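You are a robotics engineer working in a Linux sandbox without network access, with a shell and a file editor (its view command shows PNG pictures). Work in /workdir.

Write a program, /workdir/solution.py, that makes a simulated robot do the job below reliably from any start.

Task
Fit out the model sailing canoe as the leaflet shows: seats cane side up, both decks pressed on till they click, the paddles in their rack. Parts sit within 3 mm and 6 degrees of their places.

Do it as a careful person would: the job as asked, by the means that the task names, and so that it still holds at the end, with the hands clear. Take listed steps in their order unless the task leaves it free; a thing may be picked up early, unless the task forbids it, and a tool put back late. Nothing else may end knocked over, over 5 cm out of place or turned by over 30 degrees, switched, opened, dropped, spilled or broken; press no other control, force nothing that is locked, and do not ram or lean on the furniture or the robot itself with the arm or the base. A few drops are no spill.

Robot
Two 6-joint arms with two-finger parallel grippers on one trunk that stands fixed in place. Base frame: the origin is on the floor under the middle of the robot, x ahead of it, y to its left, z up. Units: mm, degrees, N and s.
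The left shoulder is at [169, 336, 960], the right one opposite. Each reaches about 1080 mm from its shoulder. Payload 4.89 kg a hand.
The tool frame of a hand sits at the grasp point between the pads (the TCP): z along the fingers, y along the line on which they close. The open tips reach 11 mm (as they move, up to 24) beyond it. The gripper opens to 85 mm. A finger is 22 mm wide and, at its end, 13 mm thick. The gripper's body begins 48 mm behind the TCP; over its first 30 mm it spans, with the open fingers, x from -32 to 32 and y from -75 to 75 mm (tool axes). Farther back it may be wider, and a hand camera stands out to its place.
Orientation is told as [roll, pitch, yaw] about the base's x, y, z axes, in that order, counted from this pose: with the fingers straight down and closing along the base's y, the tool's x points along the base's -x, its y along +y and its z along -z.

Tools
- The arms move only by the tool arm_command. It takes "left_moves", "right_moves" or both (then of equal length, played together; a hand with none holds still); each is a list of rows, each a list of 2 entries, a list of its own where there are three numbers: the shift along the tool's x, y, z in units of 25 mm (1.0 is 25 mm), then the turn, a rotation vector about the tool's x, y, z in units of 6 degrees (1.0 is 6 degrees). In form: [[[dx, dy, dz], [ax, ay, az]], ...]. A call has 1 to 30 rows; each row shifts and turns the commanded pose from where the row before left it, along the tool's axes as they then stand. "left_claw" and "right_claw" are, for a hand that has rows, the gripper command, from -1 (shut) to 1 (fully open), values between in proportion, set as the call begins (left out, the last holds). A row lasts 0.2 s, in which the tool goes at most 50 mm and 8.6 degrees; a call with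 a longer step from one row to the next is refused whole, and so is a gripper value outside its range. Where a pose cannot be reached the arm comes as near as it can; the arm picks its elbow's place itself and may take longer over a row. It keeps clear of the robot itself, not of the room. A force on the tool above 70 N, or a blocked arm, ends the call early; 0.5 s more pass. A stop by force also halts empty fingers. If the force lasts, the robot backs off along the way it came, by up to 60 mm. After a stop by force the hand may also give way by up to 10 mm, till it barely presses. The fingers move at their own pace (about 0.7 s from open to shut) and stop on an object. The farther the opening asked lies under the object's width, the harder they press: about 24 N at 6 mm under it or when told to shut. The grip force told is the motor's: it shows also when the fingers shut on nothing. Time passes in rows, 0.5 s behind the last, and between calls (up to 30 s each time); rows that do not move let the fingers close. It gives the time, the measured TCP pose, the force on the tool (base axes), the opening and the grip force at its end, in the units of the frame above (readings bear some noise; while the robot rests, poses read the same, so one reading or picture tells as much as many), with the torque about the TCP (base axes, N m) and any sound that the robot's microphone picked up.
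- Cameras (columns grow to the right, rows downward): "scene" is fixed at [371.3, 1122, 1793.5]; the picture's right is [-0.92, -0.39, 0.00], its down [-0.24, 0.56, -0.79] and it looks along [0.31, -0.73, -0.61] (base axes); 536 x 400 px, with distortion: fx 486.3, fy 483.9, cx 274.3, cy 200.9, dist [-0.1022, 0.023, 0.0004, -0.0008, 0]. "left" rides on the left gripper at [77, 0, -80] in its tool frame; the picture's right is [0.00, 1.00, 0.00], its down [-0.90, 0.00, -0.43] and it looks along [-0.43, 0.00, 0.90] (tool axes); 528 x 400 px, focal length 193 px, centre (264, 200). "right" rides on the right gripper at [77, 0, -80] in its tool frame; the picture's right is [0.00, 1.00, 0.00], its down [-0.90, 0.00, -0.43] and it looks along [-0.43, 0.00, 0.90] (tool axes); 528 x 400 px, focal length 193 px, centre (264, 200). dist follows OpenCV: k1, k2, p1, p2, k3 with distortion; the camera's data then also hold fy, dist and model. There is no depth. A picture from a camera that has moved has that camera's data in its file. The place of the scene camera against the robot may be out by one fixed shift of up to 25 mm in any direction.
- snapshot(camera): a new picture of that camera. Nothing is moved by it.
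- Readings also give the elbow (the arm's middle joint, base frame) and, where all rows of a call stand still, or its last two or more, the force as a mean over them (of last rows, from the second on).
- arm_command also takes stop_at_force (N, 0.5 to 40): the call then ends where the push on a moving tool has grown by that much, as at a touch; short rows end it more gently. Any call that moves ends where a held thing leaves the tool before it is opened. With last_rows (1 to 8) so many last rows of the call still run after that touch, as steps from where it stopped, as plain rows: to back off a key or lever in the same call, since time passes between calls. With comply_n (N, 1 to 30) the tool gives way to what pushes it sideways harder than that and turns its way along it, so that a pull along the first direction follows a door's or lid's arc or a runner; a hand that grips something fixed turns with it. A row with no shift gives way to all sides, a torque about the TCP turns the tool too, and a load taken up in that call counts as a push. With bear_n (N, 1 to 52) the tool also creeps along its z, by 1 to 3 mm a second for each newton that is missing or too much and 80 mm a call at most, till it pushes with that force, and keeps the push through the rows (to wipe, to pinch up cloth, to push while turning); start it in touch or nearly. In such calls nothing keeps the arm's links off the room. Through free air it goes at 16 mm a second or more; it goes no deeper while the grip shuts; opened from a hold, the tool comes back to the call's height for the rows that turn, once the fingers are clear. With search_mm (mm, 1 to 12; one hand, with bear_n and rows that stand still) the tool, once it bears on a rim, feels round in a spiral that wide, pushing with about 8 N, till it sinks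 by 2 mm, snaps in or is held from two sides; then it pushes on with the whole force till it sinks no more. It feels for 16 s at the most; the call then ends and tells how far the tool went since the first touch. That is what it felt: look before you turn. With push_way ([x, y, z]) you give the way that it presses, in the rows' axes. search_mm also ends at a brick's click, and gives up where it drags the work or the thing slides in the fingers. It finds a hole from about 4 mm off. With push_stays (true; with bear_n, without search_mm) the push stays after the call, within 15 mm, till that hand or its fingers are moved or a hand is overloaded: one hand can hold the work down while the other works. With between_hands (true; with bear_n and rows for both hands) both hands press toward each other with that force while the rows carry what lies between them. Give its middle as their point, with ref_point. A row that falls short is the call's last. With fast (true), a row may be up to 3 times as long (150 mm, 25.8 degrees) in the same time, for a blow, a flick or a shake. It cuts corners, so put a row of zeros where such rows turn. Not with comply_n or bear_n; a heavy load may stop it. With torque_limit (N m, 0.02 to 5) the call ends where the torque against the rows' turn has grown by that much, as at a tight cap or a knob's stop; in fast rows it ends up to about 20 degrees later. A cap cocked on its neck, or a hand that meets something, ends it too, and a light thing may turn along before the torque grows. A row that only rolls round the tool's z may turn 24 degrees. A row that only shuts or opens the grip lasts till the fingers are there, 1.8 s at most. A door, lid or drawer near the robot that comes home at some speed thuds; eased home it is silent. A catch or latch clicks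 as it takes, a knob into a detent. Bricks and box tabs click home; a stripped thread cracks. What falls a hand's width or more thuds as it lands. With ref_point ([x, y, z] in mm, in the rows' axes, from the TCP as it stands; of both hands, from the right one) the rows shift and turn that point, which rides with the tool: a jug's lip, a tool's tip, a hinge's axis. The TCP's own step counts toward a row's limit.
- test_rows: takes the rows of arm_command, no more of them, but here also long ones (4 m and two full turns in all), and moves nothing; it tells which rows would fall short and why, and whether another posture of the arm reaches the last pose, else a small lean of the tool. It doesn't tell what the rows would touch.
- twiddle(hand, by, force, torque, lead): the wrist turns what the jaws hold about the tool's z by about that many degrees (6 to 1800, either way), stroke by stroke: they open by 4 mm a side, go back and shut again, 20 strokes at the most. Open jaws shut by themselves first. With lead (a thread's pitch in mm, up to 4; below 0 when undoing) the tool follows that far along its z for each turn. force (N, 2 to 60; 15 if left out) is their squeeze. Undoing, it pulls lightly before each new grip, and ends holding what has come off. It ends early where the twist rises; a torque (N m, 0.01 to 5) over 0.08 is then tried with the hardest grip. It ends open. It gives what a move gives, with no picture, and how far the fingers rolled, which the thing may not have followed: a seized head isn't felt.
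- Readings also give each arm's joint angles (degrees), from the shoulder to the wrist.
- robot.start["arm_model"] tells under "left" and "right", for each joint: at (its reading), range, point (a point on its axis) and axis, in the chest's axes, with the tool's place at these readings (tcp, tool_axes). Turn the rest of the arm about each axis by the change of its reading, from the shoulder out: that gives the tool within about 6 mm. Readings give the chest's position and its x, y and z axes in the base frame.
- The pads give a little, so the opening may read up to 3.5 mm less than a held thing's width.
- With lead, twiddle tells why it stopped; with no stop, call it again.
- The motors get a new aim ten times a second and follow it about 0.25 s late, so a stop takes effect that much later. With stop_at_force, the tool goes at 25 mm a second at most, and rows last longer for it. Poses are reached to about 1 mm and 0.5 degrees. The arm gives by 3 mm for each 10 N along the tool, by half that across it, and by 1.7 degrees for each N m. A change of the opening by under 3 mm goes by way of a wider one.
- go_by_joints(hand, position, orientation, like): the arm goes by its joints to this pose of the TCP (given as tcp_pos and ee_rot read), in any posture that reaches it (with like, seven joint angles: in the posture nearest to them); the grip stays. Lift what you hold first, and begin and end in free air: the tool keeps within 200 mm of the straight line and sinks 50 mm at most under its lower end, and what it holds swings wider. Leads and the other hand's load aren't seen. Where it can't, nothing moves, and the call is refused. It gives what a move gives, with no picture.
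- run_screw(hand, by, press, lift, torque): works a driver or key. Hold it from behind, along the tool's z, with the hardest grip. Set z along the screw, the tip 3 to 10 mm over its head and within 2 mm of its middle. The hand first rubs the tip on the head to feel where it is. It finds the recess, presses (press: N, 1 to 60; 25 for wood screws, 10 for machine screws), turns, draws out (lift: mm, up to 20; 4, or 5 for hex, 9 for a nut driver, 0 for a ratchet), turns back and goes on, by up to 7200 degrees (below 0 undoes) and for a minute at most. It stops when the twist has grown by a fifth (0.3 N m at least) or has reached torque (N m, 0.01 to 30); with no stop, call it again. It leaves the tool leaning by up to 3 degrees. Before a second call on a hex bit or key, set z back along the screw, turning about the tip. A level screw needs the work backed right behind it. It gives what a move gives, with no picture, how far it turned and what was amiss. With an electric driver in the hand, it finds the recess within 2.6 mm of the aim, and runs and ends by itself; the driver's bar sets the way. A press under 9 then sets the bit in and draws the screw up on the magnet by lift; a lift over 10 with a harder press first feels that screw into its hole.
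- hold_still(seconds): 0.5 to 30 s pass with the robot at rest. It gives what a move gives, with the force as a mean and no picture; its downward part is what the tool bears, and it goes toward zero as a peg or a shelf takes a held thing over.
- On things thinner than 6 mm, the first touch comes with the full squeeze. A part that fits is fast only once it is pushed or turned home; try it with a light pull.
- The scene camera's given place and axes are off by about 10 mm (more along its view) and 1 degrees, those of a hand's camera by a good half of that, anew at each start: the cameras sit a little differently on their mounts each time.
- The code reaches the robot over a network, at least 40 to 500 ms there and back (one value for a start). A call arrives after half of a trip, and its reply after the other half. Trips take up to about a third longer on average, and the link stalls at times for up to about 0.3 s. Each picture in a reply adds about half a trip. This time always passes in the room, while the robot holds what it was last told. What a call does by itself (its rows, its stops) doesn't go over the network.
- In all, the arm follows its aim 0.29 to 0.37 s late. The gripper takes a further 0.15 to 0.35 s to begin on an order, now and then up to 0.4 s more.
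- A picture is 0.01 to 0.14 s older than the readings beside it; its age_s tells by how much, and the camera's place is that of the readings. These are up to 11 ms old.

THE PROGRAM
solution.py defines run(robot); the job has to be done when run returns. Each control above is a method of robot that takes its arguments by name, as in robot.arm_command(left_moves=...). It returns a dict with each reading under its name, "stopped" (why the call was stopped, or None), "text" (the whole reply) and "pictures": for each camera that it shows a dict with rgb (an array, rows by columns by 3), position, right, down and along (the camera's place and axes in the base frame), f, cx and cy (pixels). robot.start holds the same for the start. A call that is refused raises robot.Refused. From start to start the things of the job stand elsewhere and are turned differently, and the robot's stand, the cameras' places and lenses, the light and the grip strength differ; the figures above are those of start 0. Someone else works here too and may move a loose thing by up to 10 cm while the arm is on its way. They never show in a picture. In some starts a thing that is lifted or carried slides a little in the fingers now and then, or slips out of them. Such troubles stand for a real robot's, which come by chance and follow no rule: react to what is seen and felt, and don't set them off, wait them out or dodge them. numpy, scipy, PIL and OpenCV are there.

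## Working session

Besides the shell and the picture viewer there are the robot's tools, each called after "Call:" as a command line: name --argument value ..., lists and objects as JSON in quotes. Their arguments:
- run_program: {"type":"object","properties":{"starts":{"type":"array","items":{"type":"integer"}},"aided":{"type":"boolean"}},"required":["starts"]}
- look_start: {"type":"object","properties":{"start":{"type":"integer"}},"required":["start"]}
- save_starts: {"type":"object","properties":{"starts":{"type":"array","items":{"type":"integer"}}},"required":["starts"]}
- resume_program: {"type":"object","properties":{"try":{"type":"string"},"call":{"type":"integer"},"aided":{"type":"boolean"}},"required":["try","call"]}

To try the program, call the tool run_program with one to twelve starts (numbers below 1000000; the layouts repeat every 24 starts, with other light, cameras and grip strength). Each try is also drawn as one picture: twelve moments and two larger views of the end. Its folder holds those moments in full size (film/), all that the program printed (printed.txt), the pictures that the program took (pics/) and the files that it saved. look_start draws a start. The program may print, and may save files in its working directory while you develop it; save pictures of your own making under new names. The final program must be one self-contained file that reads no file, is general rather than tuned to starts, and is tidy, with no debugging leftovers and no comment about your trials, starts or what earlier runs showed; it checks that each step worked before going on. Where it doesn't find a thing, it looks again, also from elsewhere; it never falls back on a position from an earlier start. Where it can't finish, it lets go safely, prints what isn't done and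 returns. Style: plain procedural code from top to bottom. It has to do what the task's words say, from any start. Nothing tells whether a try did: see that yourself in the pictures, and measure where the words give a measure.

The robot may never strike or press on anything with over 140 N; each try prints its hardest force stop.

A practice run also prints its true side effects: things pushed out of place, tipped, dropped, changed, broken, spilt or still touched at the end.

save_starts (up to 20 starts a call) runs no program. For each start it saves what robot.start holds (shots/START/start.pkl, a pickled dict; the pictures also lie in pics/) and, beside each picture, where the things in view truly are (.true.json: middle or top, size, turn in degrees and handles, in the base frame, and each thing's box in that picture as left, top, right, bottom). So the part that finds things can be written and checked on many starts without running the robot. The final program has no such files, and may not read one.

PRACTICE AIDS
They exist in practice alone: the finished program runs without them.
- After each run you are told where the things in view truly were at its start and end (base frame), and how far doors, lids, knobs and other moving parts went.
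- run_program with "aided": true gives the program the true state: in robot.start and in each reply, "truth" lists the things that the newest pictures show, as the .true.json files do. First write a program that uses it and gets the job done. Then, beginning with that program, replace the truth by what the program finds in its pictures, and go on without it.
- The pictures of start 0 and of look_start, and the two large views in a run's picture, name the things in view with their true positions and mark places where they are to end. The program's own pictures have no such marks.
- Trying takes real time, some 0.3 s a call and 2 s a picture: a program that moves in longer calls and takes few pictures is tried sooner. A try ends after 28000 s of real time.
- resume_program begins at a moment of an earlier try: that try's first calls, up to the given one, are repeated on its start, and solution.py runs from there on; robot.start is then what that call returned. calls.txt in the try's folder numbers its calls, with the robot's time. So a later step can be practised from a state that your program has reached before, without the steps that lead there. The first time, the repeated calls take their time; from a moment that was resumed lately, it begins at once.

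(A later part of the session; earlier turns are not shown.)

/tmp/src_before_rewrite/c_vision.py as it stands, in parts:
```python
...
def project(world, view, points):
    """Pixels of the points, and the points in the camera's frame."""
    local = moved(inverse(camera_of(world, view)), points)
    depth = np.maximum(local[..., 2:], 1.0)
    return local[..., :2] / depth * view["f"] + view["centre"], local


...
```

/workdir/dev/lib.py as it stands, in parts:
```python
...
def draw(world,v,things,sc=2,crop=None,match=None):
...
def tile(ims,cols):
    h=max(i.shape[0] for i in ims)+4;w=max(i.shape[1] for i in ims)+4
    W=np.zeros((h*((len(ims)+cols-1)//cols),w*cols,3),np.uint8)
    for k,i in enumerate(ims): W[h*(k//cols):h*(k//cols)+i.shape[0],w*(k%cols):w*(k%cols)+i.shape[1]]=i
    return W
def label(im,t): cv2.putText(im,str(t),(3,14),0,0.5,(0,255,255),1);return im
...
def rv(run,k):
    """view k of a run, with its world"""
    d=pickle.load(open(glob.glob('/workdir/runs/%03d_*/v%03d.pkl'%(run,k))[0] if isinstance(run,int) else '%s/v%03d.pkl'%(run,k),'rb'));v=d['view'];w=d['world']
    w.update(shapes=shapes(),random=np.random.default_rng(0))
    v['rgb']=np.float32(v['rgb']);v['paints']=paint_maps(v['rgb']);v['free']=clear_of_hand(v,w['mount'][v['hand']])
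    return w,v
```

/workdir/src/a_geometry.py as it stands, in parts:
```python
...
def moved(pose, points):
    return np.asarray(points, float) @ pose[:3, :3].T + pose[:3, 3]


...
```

```bash
cd /workdir && cat src/e_finding.py
```

```text
# ---------------------------------------------------------------- finding things

CAMERA = shift(77, 0, -80) @ turn("y", -25.5) @ turn("z", 90)
LEVEL = np.array([6, 6, 0.5, 0.3, 0.3, 6])
ANY_WAY = np.array([4, 4, 4, 9, 9, 7])
UPRIGHT = np.array([1.5, 1.5, 1, 3, 3, 4])
HULL_SPREAD = np.array([10, 10, 1, 0.02, 0.02, 3])
SLID_ON_TABLE = np.array([3, 3, 0.03, 0.005, 0.005, 0.5])
KIT_SPREAD = 520.0


def look(world, hand):
    """A new picture from a hand's camera, with all that is needed to measure in it."""
    picture = world["robot"].snapshot(camera=hand)["pictures"][hand]
    told = shift(*picture["position"])
    told[:3, :3] = Rotation.from_matrix(np.c_[picture["right"], picture["down"], picture["along"]]).as_matrix()
    view = {"hand": hand, "rgb": np.float32(picture["rgb"]), "told": told, "tool": tool_of(world, hand),
            "gap": gap_of(world, hand), "f": picture["f"], "centre": np.array([picture["cx"], picture["cy"]]) - 0.5}
    view["paints"], view["free"] = paint_maps(view["rgb"]), clear_of_hand(view, world["mount"][hand])
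    if world["held"]:
        world["poses"][world["held"]["name"]] = tool_of(world, world["held"]["hand"]) @ world["held"]["pose"]
    return view


def overview(world, yaw=0):
    """Pictures of the whole table from above."""
    views = [look(world, hand) for hand, side in SIDES.items() for x, y in ((730, 420), (880, 420), (880, 140), (730, 140))
             if travel(world, hand, poses_of([x, y * side, 1030, 0, -12, yaw * side])[0])]
    return views or [look(world, hand) for hand in SIDES]


def cheapest(options, further_cost):
    """Of options (cost, choice), the choice whose cost is least with its further cost added, and that cost."""
    best, least = None, np.inf
    for cost, choice in sorted(options, key=lambda option: option[0]):
        if cost >= least:
            break
        cost += further_cost(choice)
        if cost < least:
            best, least = choice, cost
    return best, least


def viewpoint(world, name, views):
    """A hand and a pose for it from which a thing is well seen, from another side than in the views."""
    shape, scene = world["shapes"][name], obstacles(world)
    middle, points = moved(world["poses"][name], shape["middle"]), moved(world["poses"][name], shape["few faces"][::5, :3])
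    earlier = [unit(middle - camera_of(world, view)[:3, 3]) for view in views]
    options = []
    for hand, side in SIDES.items():
        away = unit(middle[:2] - (60, 420 * side))
        yaw, lean, farther = np.array(list(itertools.product(range(0, 360, 30), (0, 16, 32), (1, 1.3, 1.7)))).T
        poses = poses_of(np.c_[np.zeros((len(yaw), 3)), lean * away[1], -lean * away[0], yaw])
        rays = poses[:, :3, :3] @ unit(np.array([-0.35, 0, 1]))
        poses[:, :3, 3] = middle - rays * farther[:, None] * (125 + 0.8 * shape["radius"]) - poses[:, :3, :3] @ CAMERA[:3, 3]
        tool = tool_of(world, hand)
        costs = (strain(world, hand, poses) / 2 + 2 * (farther - 1) + 8 * (rays[:, 2] + 0.85) ** 2
                 + np.linalg.norm(poses[:, :3, 3] - tool[:3, 3], axis=1) / 1000 + (1 - poses[:, :3, 0] @ tool[:3, 0]) / 8
                 + sum(12 * np.maximum(rays @ ray - 0.75, 0) for ray in earlier))
        roomy = open_room(world, hand, poses, gap_of(world, hand), scene) > SAFE_ROOM
        options += [(cost, (hand, pose)) for cost, pose in zip(costs[roomy], poses[roomy])]

    def hindrance(choice):
        hand, pose = choice
        if hand_room(pose, gap_of(world, hand), scene, room=SAFE_ROOM) < SAFE_ROOM - 1:
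            return np.inf
        eye = (pose @ CAMERA)[:3, 3]
        return 4 * np.any([hidden_by(world["shapes"][other], place, eye, points)
                           for other, place in world["poses"].items() if other != name], axis=0).mean()

    return cheapest(options, hindrance)[0]


def close_views(world, name, count=2):
    views = []
    for _ in range(count):
        choice = viewpoint(world, name, views)
        if choice and travel(world, *choice):
            views.append(look(world, choice[0]))
    return views


def spread_of(name):
    return ANY_WAY if name in PLANKS else UPRIGHT if name in IN_BLOCK else 2 * LEVEL if name == "leaflet" else LEVEL


def convincing(found, least=0.95):
    return merit(found) > least and min(found[1:]) > 0.2


def beyond_doubt(name, found):
    """The flat parts look so much alike that only a very good fit rules out a piece of another one."""
    return convincing(found, 1.3 if name in PLANKS + DECKS else 0.95)


def evidence_for(world, name, views):
    """Colour evidence in which the things that this one may lie on or stand in count as its background."""
    behind = ["rest", "block"]
    if world["held"] and world["held"]["name"] == name:
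        behind = list(world["poses"])
    elif name != "hull" and over_hull(world, name):
        behind = ["hull", *world["fitted"]]
    return [colour_evidence(world, name, view, behind) for view in views]


def over_hull(world, name):
    poses = world["poses"]
    return name in poses and (np.abs(moved(inverse(poses["hull"]), poses[name][:3, 3])[:2] - (20, 0)) < (75, 200)).all()


def levelled(pose):
    return shift(*pose[:3, 3]) @ turn("z", heading(pose))


def find_near(world, name, pose, views):
    """Searches the views for a thing close to a pose. It is taken to have stayed there, and a plank to lie level,
    unless another pose fits the pictures clearly better."""
    evidence, spread, radius = evidence_for(world, name, views), spread_of(name), world["shapes"][name]["radius"]
    found = refined(world, name, pose, views, evidence, spread / 2)
    for _ in range(3):
        seeds = np.array([*scattered(world, np.tile(pose, (60, 1, 1)), spread), *(pose @ turn("z", angle) for angle in range(0, 360, 12)),
                          *(pose @ shift(x) for x in np.linspace(-0.5, 0.5, 21) * radius)])
        other = search(world, name, seeds, views, evidence, spread, keep=(5, 3))
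        if merit(other) < merit(found) + (0.15 if name in IN_BLOCK else 0.04):
            break
        found, pose = other, other[0]
    if name in PLANKS:
        seeds = np.array([shift(z=z) @ levelled(found[0]) for z in (-3, 0, 3)])
        level = search(world, name, seeds, views, evidence, [2, 2, 3, 0.2, 0.2, 3], keep=(1, 1))
        if merit(level) > merit(found) - (0.2 if name == "yoke" else 0.06):
            found = level
    return found


def find(world, name, views):
    """Searches the views for a thing anywhere on the stretch of table where the kit is laid out."""
    evidence = evidence_for(world, name, views)
    stances = np.array([shift(z=z) for z in ((4, 4, 4, 12, 20) if name in PLANKS else (0,))])
    seeds = seeds_on_paint(world, name, stances, views, evidence)
    if name == "leaflet":
        seeds = seeds[seeds[:, 0, 0] > 0.6]
    elif name != "hull":
        seeds = seeds[np.abs(seeds[:, 1, 3] - world["poses"]["hull"][1, 3]) < KIT_SPREAD]
    return find_near(world, name, search(world, name, seeds, views, evidence, spread_of(name))[0], views)


def find_tall_parts(world, views):
    """The tall parts stand in the block; they also tell which way round it is."""
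    names = [name for name in IN_BLOCK if name not in world["poses"]]
    evidence = evidence_for(world, "block", views)
    blocks = [world["poses"]["block"] @ turn("z", angle) for angle in (0, 180)]
    scores = np.array([colour_scores(world, name, blocks @ IN_BLOCK[name], views, evidence) for name in names]).reshape(-1, 2)
    way = scores.sum(0).argmax()
    world["poses"]["block"] = blocks[way]
    world["poses"].update({name: blocks[way] @ IN_BLOCK[name] for name, score in zip(names, scores[:, way]) if score > 0})


def socket_darkness(world, name, views):
    """How much darker the middle of a deck's knob is than its rim, as a logarithm."""
    ring = moved(world["poses"][name], prism(np.vstack([circle(0, 0, 1.0, 8), circle(0, 0, 5.0, 8)]), [24]))
    ratios = []
    for view in views:
        if in_sight(world, view, ring, [name]).all():
            light = sample(view["rgb"], project(world, view, ring)[0]).sum(1)
            ratios.append(np.log(np.median(light[8:]) / (light[:8].mean() + 1)))
    return float(np.mean(ratios)) if ratios else 0.0


def tell_decks_apart(world, views):
    """The stern deck is the one with a socket in its knob. Returns whether the two had been mixed up."""
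    poses = world["poses"]
    mixed = (all(name in poses and name in loose_things(world) for name in DECKS)
             and socket_darkness(world, "bow deck", views) > socket_darkness(world, "stern deck", views) + 0.25)
    if mixed:
        poses["bow deck"], poses["stern deck"] = poses["stern deck"], poses["bow deck"]
    return mixed


def loose_things(world):
    return [name for name in world["shapes"] if name not in ("hull", *world["fitted"], world["held"] and world["held"]["name"])]


def find_things(world, views):
    """Keeps the loose things that the views clearly show where they were, and searches for all others."""
    poses, doubtful = world["poses"], {}
    at_hull = {name: poses[name] for name in loose_things(world) if over_hull(world, name)}
    for name in [name for name in loose_things(world) if name in poses]:
        found = find_near(world, name, poses[name], views)
        if beyond_doubt(name, found):
            poses[name] = found[0]
        else:
            doubtful[name] = [found]
            del poses[name]
    for name in ["leaflet", "rest", "block", *PLANKS[:3], *DECKS, *PLANKS[3:]]:
        if name not in poses:
            found = max([*doubtful.get(name, []), find(world, name, views)], key=merit)
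            if convincing(found) or name not in PLACES and found[2] > 0.25:
                poses[name] = found[0]
        if name == "block" and name in poses:
            find_tall_parts(world, views)
    # What is in the hull is hard to make out from afar; a close look will tell.
    poses.update({name: pose for name, pose in at_hull.items() if name not in poses})
    if "rest" in poses:
        poses["rest"] = find_near(world, "rest", poses["rest"], views)[0]
    tell_decks_apart(world, views)


def calibrate(world, hull, views):
    """Learns, by close looks at the hull from all sides, how the cameras really sit. Returns whether that worked."""
    hull = world["poses"]["hull"] = fit_edges(world, "hull", hull, views, HULL_SPREAD, reaches=(12, 9, 6, 4, 3), calibrate=True)[0]
    close = [look(world, hand) for hand, side in reversed(SIDES.items())
             for y, z, lean, yaw in ((120, 150, 0, 80), (100, 165, -25, 0), (130, 165, -20, -85), (110, 150, 0, -175))
             if travel(world, hand, poses_of([hull[0, 3] - 15, hull[1, 3] + y * side, world["table"] + z, 0, lean, yaw * side])[0])]
    # Pictures from one side can't tell a shift of the hull from one of the cameras; those from the other sides can.
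    steps = box(range(-24, 25, 2), range(-24, 25, 2), [0])
    on_mount = {view["hand"]: steps @ camera_of(world, view)[:3, :3] for view in views}
    scores = np.zeros(len(steps))
    for view, evidence in zip(close, evidence_for(world, "hull", close)):
        poses = np.tile(hull, (len(steps), 1, 1))
        poses[:, :3, 3] += steps - on_mount[view["hand"]] @ camera_of(world, view)[:3, :3].T
        scores += colour_scores(world, "hull", poses, [view], [evidence])
    for hand in on_mount:
        world["mount"][hand] = world["mount"][hand] @ shift(*on_mount[hand][scores.argmax()])
    hull, met = fit_edges(world, "hull", shift(*steps[scores.argmax()]) @ hull, views + close, HULL_SPREAD, calibrate=True)
    if met < 0.65:
        world["poses"], world["mount"] = {}, {hand: np.eye(4) for hand in SIDES}
        return False
    world["poses"]["hull"], world["table"] = hull, hull[2, 3]
    return True


def move_hull(world, hull):
    """Notes a new pose of the hull, and takes along what is fitted in it."""
    poses = world["poses"]
    poses.update({name: hull @ inverse(poses["hull"]) @ poses[name] for name in world["fitted"]}, hull=hull)


def find_hull(world, views):
    """Finds the hull, unless it still is where it was. Returns whether it is found."""
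    poses, bare = world["poses"], {**world, "poses": {}}
    if "hull" in poses and fit_edges(world, "hull", poses["hull"], views, HULL_SPREAD / 100, reaches=(2,))[1] > 0.7:
        return True
    hull, met, colour = find(bare, "hull", views)
    if met < 0.25 or colour < 0.2:
        return False
    hull = shift(*hull[:2, 3], world["table"]) @ turn("z", heading(hull))
    if "hull" not in poses:
        return calibrate(world, hull, views)
    move_hull(world, fit_edges(bare, "hull", hull, views, SLID_ON_TABLE)[0])
    return True


def survey(world):
    """Looks over the table, if need be from other sides too, till the hull and every part are found."""
    for yaw in (0, 40, -40):
        views = overview(world, yaw)
        if find_hull(world, views):
            find_things(world, views)
            if all(name in world["poses"] for name in PLACES):
                break


def goals_of(world, name):
    return [world["poses"]["hull"] @ PLACES[name][0] @ turn("z", angle) for angle in ((0, 180) if name in PLANKS + PADDLES else (0,))]


def nearest_goal(world, name):
    return min(goals_of(world, name), key=lambda goal: apart(goal, world["poses"][name])[1])


def leaning(name, pose, angles):
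    """What tips a tall part, which stands in its place at that pose, about the middle of its hole."""
    hole = pose @ shift(z=PLACES[name][1] / 2)
    return hole @ spin([*angles, 0]) @ inverse(hole)


def in_place(world, name, pose):
    """Whether a part was felt to go home and, at that pose, sits in its place; tall parts may lean in their holes."""
    most_angle = 4.0 if name in PLANKS else 5.4
    steps = [difference(pose, goal) for goal in goals_of(world, name)] if name in world["put in"] else []
    return any(np.hypot(*step[:2]) < 2.5 and -3 < step[2] < 2.2 and np.linalg.norm(step[3:]) < most_angle for step in steps)


def find_seated(world, name, views):
    """Fits a part to the views in the few ways in which it can be off once it has been put in its place."""
    goal, evidence = nearest_goal(world, name), evidence_for(world, name, views)
    spread = [0.03, 1, 2, 0.05, 3, 1.5] if name in PLANKS else [0.1, 0.1, 1, 3, 3, 4]
    leans = ((0, 0), (0, 2.8), (0, -2.8), (2.8, 0), (-2.8, 0)) if name in IN_BLOCK else ((0, 0),)
    return max((refined(world, name, leaning(name, goal, angles) @ goal, views, evidence, spread, goal @ shift(z=PLACES[name][1] / 2))
                for angles in leans), key=merit)


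def locate(world, name):
    """Looks closely at a part; if it isn't where it was, searches the table for it. Returns the pictures that show it."""
    for attempt in range(3):
        if attempt or name not in world["poses"]:
            survey(world)
        if name not in world["poses"]:
            break
        views = close_views(world, name, 2 + (attempt > 0 or name in PLANKS and name not in world["put in"]))
        if not views:
            continue
        found = find_seated(world, name, views) if name in world["put in"] else None
        if not (found and convincing(found, 0.8) and in_place(world, name, found[0])):
            found = find_near(world, name, world["poses"][name], views)
            if not (beyond_doubt(name, found) or attempt and convincing(found)):
                continue
        world["poses"][name] = found[0]
        if not (name in DECKS and tell_decks_apart(world, views)):
            return views
    return []
```

```bash
cd /workdir && cat src/f_planning.py; cat dev/wrap.py; cat dev/lg.sh build.sh; cat dev/lib.py dev/v1.py
```

```text
# ---------------------------------------------------------------- choosing grips

HOVER = 32.0
PITCHES = (0, -12, 12, -24, 24, -36, 36, -48, 48)


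def handles(world, name):
    """Where a part can be taken: frames that close along y with the hand toward z, each with the part's width,
    the places along x and heights that the finger tips may have, and what it costs to use it."""
    size = np.ptp(world["shapes"][name]["corners"], axis=0)
    if name in PLANKS:
        places, heights = np.linspace(-1, 1, 9) * min(size[0] / 2 - 9, 52), (-1.5, 1.3, 2.6, 4.0)
        found = [(shift(z=-size[2] / 2) @ turn("z", angle), size[1], places, heights, 0) for angle in (0, 180)]
        return found + [(shift(z=-size[2] / 2) @ turn("z", angle), size[0], (-5, 0, 5), heights, 2)
                        for angle in (90, 270) if size[0] < 80]
    if name in DECKS:
        return [(shift(z=10) @ turn("z", angle), 15.7, (0,), (0,), 0.3 * (angle % 90 > 0)) for angle in range(0, 360, 15)]
    if name in PADDLES:
        return [(shift(z=117) @ turn("z", angle), 18 if angle % 180 else 8, (0,), (0, 4), 0) for angle in range(0, 360, 90)]
    height, width = (171, 8) if name == "mast" else (62.5, 6)
    return [(shift(z=height) @ turn("z", angle), width, (0,), (0,), 0.5 * abs(np.cos(np.radians(angle)))) for angle in range(0, 360, 15)]


def grips_of(world, name, rolls=(0,)):
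    """All grips on a part: the tool's poses in the part's frame, and rows of width, opening and cost."""
    poses, rows = [], []
    for frame, width, places, heights, cost in handles(world, name):
        for pitch, roll, play in itertools.product(PITCHES, rolls, (12, 6)):
            opening, tip = min(width + play, 85), finger_tip(width)
            tool = turn("x", roll) @ turn("y", pitch) @ FINGERS_DOWN
            anchor = moved(tool, (11 * np.clip(-pitch / 45, -1, 1), 0, tip))
            bottom = moved(tool, box((-11, 11), (-opening / 2 - 7, opening / 2 + 7), (tip, tip)))[:, 2].min()
            higher_tip = (opening / 2 + 7 + width / 2) * np.sin(np.radians(abs(roll)))
            for place, height in itertools.product(places, [height for height in heights if height + higher_tip < 6.5]):
                poses.append(frame @ shift(place - anchor[0], -anchor[1], height - bottom) @ tool)
                rows.append((width, opening, cost + (pitch / 36) ** 2 + abs(roll) / 4 + abs(place) / 25
                             + max(height, 0) ** 2 / 8 + (play < 12) - 0.2 * (height < 0)))
    return np.array(poses), np.array(rows)


def crowding(pose, width, opening, scene):
    """What it costs that the hand comes near the obstacles, at a grip and on the way down to it."""
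    room = 8.0
    for where, gap in ((pose, opening), (pose, width), (rising(pose, HOVER / 2), opening), (rising(pose, HOVER), opening)):
        room = hand_room(where, gap, scene, room=room)
        if room < 0.9:
            return np.inf
    return 4 / room - 0.5


def rising(poses, rise):
    """Tool poses moved upward, but so that the pads stay in their planes."""
    closing = poses[..., :3, 1]
    way = (0, 0, 1) - closing * closing[..., 2:]
    result = poses.copy()
    result[..., :3, 3] += rise * way / way[..., 2:]
    return result


def choose_grip(world, name, start, goals, depth, rolls=(0,)):
    """The best way to take a part from start to one of the goals, where it sinks in by depth; None if there is none."""
    grips, rows = grips_of(world, name, rolls)
    coarse, points = obstacles(world, [name]), obstacles(world, [name], "cloud")[0].T
    itself = obstacles_of(moved(start, world["shapes"][name]["cloud"]))
    picks, options = start @ grips, []

    @functools.lru_cache(maxsize=None)
    def scene_at(x, y):
        return obstacles_of(points[np.hypot(points[:, 0] - x, points[:, 1] - y) < 100 + 1.5 * (points[:, 2] - world["table"])])

    @functools.lru_cache(maxsize=None)
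    def cost_at_start(index):
        width, opening, _ = rows[index]
        if hand_room(picks[index], opening, itself, room=1.0) < 0.9:
            return np.inf
        return crowding(picks[index], width, opening, scene_at(*start[:2, 3]))

    def further_cost(choice):
        hand, index, goal = choice
        width, opening, _ = rows[index]
        if cost_at_start(index) == np.inf:
            return np.inf
        poses = np.array([picks[index], goal @ grips[index]])
        if arm_room(world, hand, np.vstack([poses, rising(poses, HOVER)]), coarse).min() < 8:
            return np.inf
        return cost_at_start(index) + crowding(poses[1], width, min(width + 8, opening), scene_at(*goal[:2, 3]))

    def over_table(poses):
        heights = np.zeros(len(poses))
        for width, opening in np.unique(rows[:, :2], axis=0):
            same = (rows[:, :2] == (width, opening)).all(1)
            heights[same] = np.minimum(lowest(poses[same], width), lowest(poses[same], opening))
        return heights - world["table"]

    for hand in SIDES:
        taking = rows[:, 2] + (strain(world, hand, picks) + strain(world, hand, rising(picks, HOVER))) / 2
        taking[over_table(picks) < 0.7] = np.inf
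        for goal in goals if np.isfinite(taking).any() else []:
            places = goal @ grips
            costs = (taking + (strain(world, hand, places) + strain(world, hand, shift(z=depth + 25) @ places)) / 2
                     + np.maximum(1 - over_table(places), 0) / 3)
            options += [(costs[index], (hand, index, goal)) for index in np.flatnonzero(np.isfinite(costs))]
    choice, cost = cheapest(options, further_cost)
    return choice and {"hand": choice[0], "grip": grips[choice[1]], "width": rows[choice[1], 0],
                       "opening": rows[choice[1], 1], "goal": choice[2], "cost": cost}


def plan_fitting(world, name, start):
    return choose_grip(world, name, start, goals_of(world, name), PLACES[name][1])


def free_spots(world, name):
    """Poses in which a flat part would lie on the table beside the hull with room all round, the handiest first."""
    shape, hull = world["shapes"][name], world["poses"]["hull"]
    x, y, yaw = np.array(list(itertools.product(range(0, 281, 20), range(-340, 341, 20), range(0, 360, 30)))).T
    spots = poses_of(np.c_[x, y, 0 * x, 0 * x, 0 * x, yaw]) @ FINGERS_DOWN
    spots[:, :3, 3] += (*hull[:2, 3], world["table"] - shape["corners"][:, 2].min())
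    outlines = thinned(shape["cloud"][:, :2], 14) @ spots[:, :2, :2].transpose(0, 2, 1) + spots[:, None, :2, 3]
    rooms = cKDTree(obstacles(world, [name])[0][:2].T).query(outlines, distance_upper_bound=50)[0].min(1).clip(1, 50)
    costs = np.where(rooms > 25, np.abs(x - 150) / 100 + np.abs(y) / 150 + 60 / rooms, np.inf)
    return list(best_distinct(spots, -costs, 36, 70, 20))


def plan_shifting(world, name):
    """A way to lay a flat part on a free spot from which it can be fitted; None if there is none."""
    spots = free_spots(world, name) if name not in IN_BLOCK else []
    for rolls in ((0,), (-4, 4, -8, 8)):
        left = spots
        while left:
            plan = choose_grip(world, name, world["poses"][name], left[:12], 0, rolls)
            if plan and plan_fitting(world, name, plan["goal"]):
                return plan
            left = [spot for spot in left if spot is not plan["goal"]] if plan else left[12:]
    return None


def lying_on(world, name):
    """The loose part that lies on this one, or None."""
    corners = world["shapes"][name]["corners"]
    low, high = corners.min(0), corners.max(0)
    for other in PLANKS + DECKS:
        if other in world["poses"] and other not in (name, *world["fitted"]):
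            points = moved(inverse(world["poses"][name]) @ world["poses"][other], world["shapes"][other]["cloud"])
            if ((points > (low[0] + 2, low[1] + 2, high[2])) & (points < high + (-2, -2, 8))).all(1).any():
                return other
    return None


# ================= development only
import pickle as _pk, time as _time
np.set_printoptions(precision=1, suppress=True, linewidth=200)
_D = {"n": 0, "t0": _time.time(), "w": None, "truth": None, "seat": np.eye(4)}
_F = open("log.txt", "w")
def _log(*a):
    w = _D["w"]
    print("[%4.0f %4.0f p%d]" % (w["reading"]["time"] if w else 0, _time.time() - _D["t0"], _D["n"]), *a, file=_F, flush=True)
def _wrap(name, after):
    f = globals()[name]
    def g(world, *a, **k):
        _D["w"] = world
        before = {"poses": dict(world["poses"]), "held": world["held"] and dict(world["held"])}
        r = f(world, *a, **k)
        after(world, r, before, *a, **k)
        return r
    globals()[name] = g
def _look(w, v, b, hand):
    v["id"] = _D["n"]
    _pk.dump({"view": {k: (np.uint8(x) if k == "rgb" else x) for k, x in v.items() if k not in ("paints", "free")},
              "world": {k: x for k, x in w.items() if k not in ("robot", "shapes", "reading", "random")}}, open("v%03d.pkl" % _D["n"], "wb"))
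    _D["n"] += 1
_wrap("look", _look)
def _cmd(w, r, b, hand, rows, gap=None, **k):
    R = w["reading"]
    extra = [l[:110] for l in R["text"].split("\n") if l and not l.startswith(("left_", "right_", "chest", "time", "left joints", "right joints"))]
    if extra: _log("   !", hand, [x for x in k if x != "push_way"], extra, "gap", R[hand + "_finger_gap"], R[hand + "_tcp_pos"])
_wrap("command", _cmd)
_wrap("find_near", lambda w, r, b, n, p, v: _log("near", n, r[0][:3, 3], "hd %.0f tilt %.0f" % (heading(r[0]), np.degrees(np.arccos(min(1, r[0][2, 2])))), "moved %.1f/%.1f" % apart(r[0], p), "met %.2f col %.2f" % r[1:], [x.get("id") for x in v][:4]))
_wrap("find_hull", lambda w, r, b, v: _log("hull", r, r and (w["poses"]["hull"][:3, 3], round(heading(w["poses"]["hull"]), 2)), [difference(m, np.eye(4)) for m in w["mount"].values()]))
_wrap("survey", lambda w, r, b: _log("survey: missing", [n for n in w["shapes"] if n not in w["poses"]]))
_wrap("route", lambda w, r, b, h, t, g: r is None and _log("** no route", h, t[:3, 3], tool_of(w, h)[:3, 3]))
_wrap("travel", lambda w, r, b, h, t, g=None: r or _log("** travel failed", h, t[:3, 3], tool_of(w, h)[:3, 3]))
_wrap("find_seated", lambda w, r, b, n, v: _log("seated", n, difference(r[0], nearest_goal(w, n)), "met %.2f col %.2f" % r[1:], [x.get("id") for x in v]))
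def _plan(w, r, b, n, *a):
    _log("plan", n, r and (r["hand"], "cost %.1f w %.0f open %.0f" % (r["cost"], r["width"], r["opening"]), state_of(w, r["hand"], w["poses"][n] @ r["grip"]), "to", state_of(w, r["hand"], r["goal"] @ r["grip"])))
_wrap("plan_fitting", _plan); _wrap("plan_shifting", _plan)
_wrap("seems_moved", lambda w, r, b, n, v: r and _log("** seems moved", n))
_wrap("take", lambda w, r, b, n, p, v: _log("take" if r else "** take failed", n, "gap", gap_of(w, p["hand"])))
def _marks(w, r, b, v):
    before, pads = camera_of(w, v) @ w["held"]["marks"][2], pads_of(v)
    d = difference(r[0] @ inverse(before) @ pads, pads)
    _D["mark"] = "share %.2f/%d" % (r[1], len(w["held"]["marks"][0])) + (" SLID %s" % d if np.abs(d).max() > 0.3 else "")
_wrap("follow_marks", _marks)
def _grip(w, v, b, spread):
    n = w["held"]["name"]; p = w["poses"][n]
    if v is None: return _log("** grip lost", n, _D["mark"])
    _, met, col = refined(w, n, p, [v], evidence_for(w, n, [v]), CARRIED / 5)
    _log("   grip", _D["mark"], "change", difference(w["held"]["pose"], b["held"]["pose"]), "met %.2f col %.2f" % (met, col))
_wrap("measure_grip", _grip)
def _aim(w, r, b, n):
    if r is None: return _log("** aim None")
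    _D["seat"] = r @ inverse(w["held"]["pose"]); _D["mark"] = ""
    _log("   aim", difference(r, nearest_goal(w, n)))
_wrap("aim", _aim)
_wrap("bear_down", lambda w, r, b, h, f, n: _log("   bear", f, "off", difference(tool_of(w, h), _D["seat"]), "F", w["reading"].get(h + "_mean force") or w["reading"][h + "_ft_force"]))
_wrap("press_home", lambda w, r, b, g: _log("   home" if r else "** not home", _D["mark"]))
_wrap("insert", lambda w, r, b, g: _log("insert" if r else "** insert failed"))
_wrap("set_down", lambda w, r, b, g: r and _log("set down", g[:3, 3]))
_wrap("still_held", lambda w, r, b: b["held"] and not r and _log("** DROPPED", b["held"]["name"], tool_of(w, b["held"]["hand"])[:3, 3]))
def _inp(w, r, b, n, p):
    if n in w["put in"] and not r: _log("** not in place", n, difference(p, nearest_goal(w, n)))
_wrap("in_place", _inp)
_wrap("fit_part", lambda w, r, b, n: _log("=====" if r else "** FAILED", n))
#!/bin/sh
# lg.sh run start from to : log lines between robot times, without survey detail
awk -v a=${3:-0} -v b=${4:-99999} '{t=$0; sub(/^\[ */,"",t); t=t+0; if (t>=a && t<=b) print}' /workdir/runs/$(printf %03d ${1#0})_start$2/log.txt | grep -v 'near.*\[[0-9]*, [0-9]*, [0-9]*, [0-9]*\]$' | sed -E 's/^\[ *([0-9]+) +[0-9]+ /\1 /; s/  +/ /g; s/array//g; s/np.float64//g' | cut -c1-${W:-230}
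#!/bin/sh
cd /workdir
cat src/[a-y]_*.py > solution.py
[ "$1" = dev ] && cat dev/wrap.py >> solution.py
[ -n "$2" ] && cat "$2" >> solution.py
python3 -m py_compile solution.py && wc -l solution.py
import glob,pickle,sys,time,os
for _f in sorted(glob.glob('/workdir/src/[a-y]_*.py')): exec(compile(open(_f).read(),_f,'exec'))
np.set_printoptions(precision=2,suppress=True,linewidth=200)
def rpyT(p,r):
    T=np.eye(4);T[:3,:3]=Rotation.from_euler('xyz',r,degrees=True).as_matrix()@np.diag([-1.,1,-1]);T[:3,3]=p;return T
def loadv(f,world=None):
    d=pickle.load(open(f,'rb'));p=d['pic'];r=d['r'];h=d['h']
    told=np.eye(4);told[:3,:3]=Rotation.from_matrix(np.stack([p['right'],p['down'],p['along']],1)).as_matrix();told[:3,3]=p['position']
    v=dict(hand=h,rgb=np.float32(p['rgb']),told=told,tool=rpyT(r[h+'_tcp_pos'],r[h+'_ee_rot']),gap=r[h+'_finger_gap'],f=p['f'],centre=np.array([p['cx']-.5,p['cy']-.5]),name=f,truth=d.get('truth'))
    v['paints']=paint_maps(v['rgb']);v['free']=clear_of_hand(v,world['mount'][h] if world else np.eye(4))
    return v
def draw(world,v,things,sc=2,crop=None,match=None):
    im=cv2.resize(np.uint8(v['rgb'])[...,::-1],None,fx=sc,fy=sc,interpolation=cv2.INTER_CUBIC)
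    im=np.ascontiguousarray(im);allp=[]
    for n,T in things.items():
        e,o=visible_edges(world,v,n,T)
        px=project(world,v,moved(T,e[:,:3]))[0];allp.append(project(world,v,moved(T,world['shapes'][n]['corners']))[0])
        for (x,y),oo in zip((px+.5)*sc-.5,o): cv2.circle(im,(int(x*16),int(y*16)),10 if sc>2 else 4,(255,0,255) if oo else (255,255,0),-1,cv2.LINE_AA,4)
    if crop:
        c=(np.vstack(allp).min(0)+np.vstack(allp).max(0))/2 if isinstance(crop,int) else crop[1:]
        r=crop if isinstance(crop,int) else crop[0]
        im=cv2.getRectSubPix(im,(int(r*sc),int(r*sc)),(float(round(c[0]*sc)+.5),float(round(c[1]*sc)+.5)))
    return im
def tile(ims,cols):
    h=max(i.shape[0] for i in ims)+4;w=max(i.shape[1] for i in ims)+4
    W=np.zeros((h*((len(ims)+cols-1)//cols),w*cols,3),np.uint8)
    for k,i in enumerate(ims): W[h*(k//cols):h*(k//cols)+i.shape[0],w*(k%cols):w*(k%cols)+i.shape[1]]=i
    return W
def label(im,t): cv2.putText(im,str(t),(3,14),0,0.5,(0,255,255),1);return im
def truth(s): return pickle.load(open('/workdir/data/%d/truth.pk'%s,'rb'))
def edge_report(recs,shape,groups=None):
    """recs: (edges, outline, offset, weight, lever in the model's frame). Prints how each edge should move."""
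    e,o,off,w,lv=[np.concatenate([r[i] for r in recs]) for i in range(5)]
    ids=e[:,14].astype(int) if groups is None else groups(e)
    for k in np.unique(ids):
      for oo in (True,False):
        m=(ids==k)&(w>0.06)&(o==oo)
        if m.sum()<25: continue
        d=np.zeros(3)
        for sc in (1,.7,.5,.5):
            W=w[m]/(1+((off[m]-lv[m]@d)/sc)**2);A=lv[m].T*W
            d=np.linalg.solve(A@lv[m]+np.eye(3)*W.sum()*0.003,A@off[m])
        r=off[m]-lv[m]@d
        print(k,'out' if oo else 'cre','at',e[m,:3].mean(0).round(1),'n',m.sum(),'frac %.2f'%(m.sum()/((ids==k)&(o==oo)).sum()),'move',d,'bias %.2f mad %.2f w %.2f'%(np.median(off[m]),np.median(np.abs(r)),w[m].mean()))
TN={'short seat':'short seat','long seat':'long seat','yoke':'carrying yoke','mast thwart':'mast thwart','floor board':'floor board','bow deck':'bow deck','stern deck':'stern deck','rest':'parts rest','block':'parts block','leaflet':'canoe leaflet','hull':'canoe hull'}
def true_poses(s):
    T=truth(s);P={}
    for n,k in TN.items():
        if k not in T: continue
        t=T[k];c=t['centre'];y=t['yaw']
        if n=='hull': P[n]=shift(c[0]-24,c[1],740)
        elif n in('rest','block'): P[n]=shift(c[0],c[1],740)@turn('z',y)
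        elif n=='leaflet': P[n]=shift(c[0],c[1],740)@turn('z',y+90)
        elif 'deck' in n: P[n]=shift(c[0],c[1],c[2]-12)@turn('z',y+180*('stern' in n))@shift(-2)
        elif n=='floor board': P[n]=shift(*c)@turn('z',y)
        else: P[n]=shift(*c)@turn('z',y+90)
    if 'block' in P:
        for n,T_ in IN_BLOCK.items(): P[n]=P['block']@T_
    return P
_SH=None
def shapes():
    global _SH
    if _SH is None:
        key=hash_src=open('/workdir/src/a_geometry.py').read()+open('/workdir/src/b_models.py').read()
        try:
            k,_SH=pickle.load(open('/tmp/shapes.pkl','rb'));assert k==key
        except Exception:
            _SH=build_shapes();pickle.dump((key,_SH),open('/tmp/shapes.pkl','wb'))
    return _SH
def calworld(s):
    T,m=pickle.load(open('/workdir/dev/cal.pkl','rb'))[s]
    return dict(shapes=shapes(),poses={'hull':T},mount=m,random=np.random.default_rng(0),table=T[2,3],held=None,fitted=[],**{'put in':set()})
def views(s,w,pat='s??'): return [loadv(f,w) for f in sorted(glob.glob('/workdir/data/%d/%s.pkl'%(s,pat)))]
def symdiff(n,A,B):
    c=[np.eye(4)]
    if n in PLANKS or n in('rest','block') or 'paddle' in n: c.append(turn('z',180))
    return min((apart(A@k,B) for k in c),key=lambda a:a[1])
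def rv(run,k):
    """view k of a run, with its world"""
    d=pickle.load(open(glob.glob('/workdir/runs/%03d_*/v%03d.pkl'%(run,k))[0] if isinstance(run,int) else '%s/v%03d.pkl'%(run,k),'rb'));v=d['view'];w=d['world']
    w.update(shapes=shapes(),random=np.random.default_rng(0))
    v['rgb']=np.float32(v['rgb']);v['paints']=paint_maps(v['rgb']);v['free']=clear_of_hand(v,w['mount'][v['hand']])
    return w,v
# v1.py run start k... : crops round the held part, with its believed pose
from lib import *
d='/workdir/runs/%03d_start%s'%(int(sys.argv[1]),sys.argv[2]);ims=[];R=int(os.environ.get('R',110));S=int(os.environ.get('S',3));n=os.environ.get('N')
for k in map(int,sys.argv[3:]):
    w,v=rv(d,k);n=n or w['held']['name'];T=w['poses'][n]
    if w['held'] and os.path.exists(d+'/v%03d.pkl'%(k+1)):
        H=pickle.load(open(d+'/v%03d.pkl'%(k+1),'rb'))['world']['held']
        if H: T=v['tool']@H['pose']
    c=project(w,v,moved(T,w['shapes'][n]['middle']))[0]
    ims.append(label(draw(w,v,{n:T},S,(R,*c)),k))
cv2.imwrite('/tmp/a.png',tile(ims,int(os.environ.get('C',3))))
```

```bash
cd /workdir && for s in 28 33 37 36; do echo "== $s"; grep -h 'SLID' runs/020_start$s/log.txt | cut -c1-200 | head -12; done; W=200 dev/lg.sh 20 33 | grep -n 'plan pennant' ; W=200 dev/lg.sh 20 33 | awk '/plan pennant/{f=1} f' | head -24
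```

```text
== 28
[ 602  730 p95]    grip share 0.73/416 SLID [-0.1  0.  -3.9  0.  -0.  -0. ] change [ 1.8  0.1  3.4 -0.1  0.1  0.1] met 0.80 col 0.25
[ 895 1117 p133] ** not home share 0.63/359 SLID [ 0.   0.   0.4  5.   0.  -0. ]
[ 918 1152 p136]    home share 0.74/381 SLID [ 0.   0.   0.3  1.7  0.  -0. ]
== 33
[ 557  698 p95]    grip share 0.76/381 SLID [-0.1 -0.  -0.6  0.   0.  -0. ] change [-0.7  0.2  0.2 -0.  -0.1  0. ] met 0.82 col 0.06
[ 567  718 p97]    home share 0.82/395 SLID [-0.   0.   0.1 -0.  -1.   0. ]
[ 692  868 p114]    grip share 0.86/455 SLID [ 0.1 -0.  -0.5 -0.1  0.5 -0. ] change [-1.5 -1.2  0.8  0.2 -0.4 -0.3] met 0.90 col 0.69
[ 794 1010 p127] ** not home share 0.68/399 SLID [ 0.   0.   0.1  1.8 -1.  -0. ]
[ 808 1042 p130] ** not home share 0.73/398 SLID [ 0.   0.   0.3  2.4 -1.4 -0. ]
[ 830 1084 p133] ** not home share 0.70/407 SLID [-0.  -0.   0.2  1.6 -0.9 -0. ]
[ 907 1227 p142] ** not home share 0.72/441 SLID [ 0.   0.   0.2  2.  -1.2 -0. ]
[ 950 1315 p148] ** not home share 0.89/456 SLID [ 0.   0.   0.2  1.  -0.6 -0. ]
[1006 1431 p157] ** not home share 0.64/414 SLID [ 0.   0.   0.   3.2 -1.8 -0. ]
[1024 1468 p160] ** not home share 0.73/422 SLID [ 0.1  0.2  0.6  0.4 -0.2 -0. ]
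[1153 1621 p179]    home share 0.67/357 SLID [ 0.   0.  -0.   1.9 -0.5 -0. ]
== 37
== 36
136:756 p121] plan pennant ('right', 'cost 0.9 w 6 open 18', ([ 879.7, -271. , 834.2, -7.8, 4.7, -114.1]), 'to', ([696.9, 234.8, 913.3, 10.4, -6. , 60.1]))
223:1111 p173] plan pennant ('right', 'cost 1.1 w 6 open 18', ([ 883.3, -270.9, 834.5, -8.3, 4.6, -94. ]), 'to', ([697.4, 234.6, 913.3, 11.6, -3.1, 75.1]))
756 p121] plan pennant ('right', 'cost 0.9 w 6 open 18', ([ 879.7, -271. , 834.2, -7.8, 4.7, -114.1]), 'to', ([696.9, 234.8, 913.3, 10.4, -6. , 60.1]))
770 p124] grip share 0.79/360 change [-1. -0.3 0.3 0.3 -0.6 -0.1] met 0.75 col 0.31
770 p124] take pennant gap 6.0
780 p125] grip share 0.75/423 change [ 0. -0.7 -0.5 0. 0. 0. ] met 0.70 col -0.04
780 p125] aim [ 0.5 0.1 0.1 0. 0. -0. ]
782 p126] grip share 0.84/432 change [-0.1 0. 0.2 0. -0.1 0. ] met 0.76 col -0.04
782 p126] aim [ 0.5 -0. 0.1 0. 0. -0. ]
794 p126] bear 3 off [-0.2 -0.1 3.3 0. 0.2 -0.2] F [-0.11, -0.03, 2.89]
794 p127] ** not home share 0.68/399 SLID [ 0. 0. 0.1 1.8 -1. -0. ]
798 p128] grip share 0.74/399 change [-0. -0.4 0. -0. 0.1 -0.1] met 0.51 col -0.00
798 p128] aim [ 0.7 0. 0.1 0. 0. -0. ]
801 p129] grip share 0.78/423 change [ 0.2 -0.1 0.2 0.1 -0. -0. ] met 0.71 col -0.11
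801 p129] aim [ 0.6 -0.1 0.1 0. 0. -0. ]
808 p129] bear 3 off [ 0.5 -0.1 2.9 0.2 -0.3 -0.1] F [-0.15, -0.03, 2.78]
808 p130] ** not home share 0.73/398 SLID [ 0. 0. 0.3 2.4 -1.4 -0. ]
813 p131] grip share 0.69/398 change [-0.3 0.3 -0.1 -0.1 0. 0.1] met 0.62 col -0.01
813 p131] aim [ 0.5 0. 0. 0. 0. -0. ]
816 p132] grip share 0.83/407 change [ 0.2 0.7 -0.2 -0.1 -0. 0. ] met 0.70 col -0.08
816 p132] aim [ 0.5 -0. 0.1 0. 0. -0. ]
830 p132] bear 3 off [-0.3 -0.2 3.3 0.3 -0.1 0.4] F [0.16, 0.1, 3.03]
830 p133] ** not home share 0.70/407 SLID [-0. -0. 0.2 1.6 -0.9 -0. ]
835 p134] grip share 0.83/407 change [-0.1 -0.1 0.2 0. 0.1 -0. ] met 0.77 col -0.08
835 p134] aim [ 0.7 0.1 0.1 0. 0. -0. ]
837 p135] grip share 0.85/394 change [ 0.3 0. -0.2 -0. -0. 0. ] met 0.78 col -0.10
```

```bash
cd /workdir/dev && export OMP_NUM_THREADS=1 OPENBLAS_NUM_THREADS=1 && cat > v2.py <<'E'
# v2.py run start k... : plain crops round the held part
from lib import *
d='/workdir/runs/%03d_start%s'%(int(sys.argv[1]),sys.argv[2]);ims=[];R=int(os.environ.get('R',110));S=int(os.environ.get('S',3));n=os.environ.get('N')
for k in map(int,sys.argv[3:]):
    w,v=rv(d,k);n=n or w['held']['name'];T=w['poses'][n]
    c=project(w,v,moved(T,w['shapes'][n]['middle']))[0]
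    im=draw(w,v,{n:T} if os.environ.get('E') else {},S,None)
    ims.append(label(cv2.getRectSubPix(im,(R*S,R*S),(float(round(c[0]*S)+.5),float(round(c[1]*S)+.5))),k))
cv2.imwrite('/tmp/a.png',tile(ims,int(os.environ.get('C',3))))
E
N=pennant S=4 R=100 python3 v2.py 20 33 122 123 124 125 126 128
```

```text
(no output)
```

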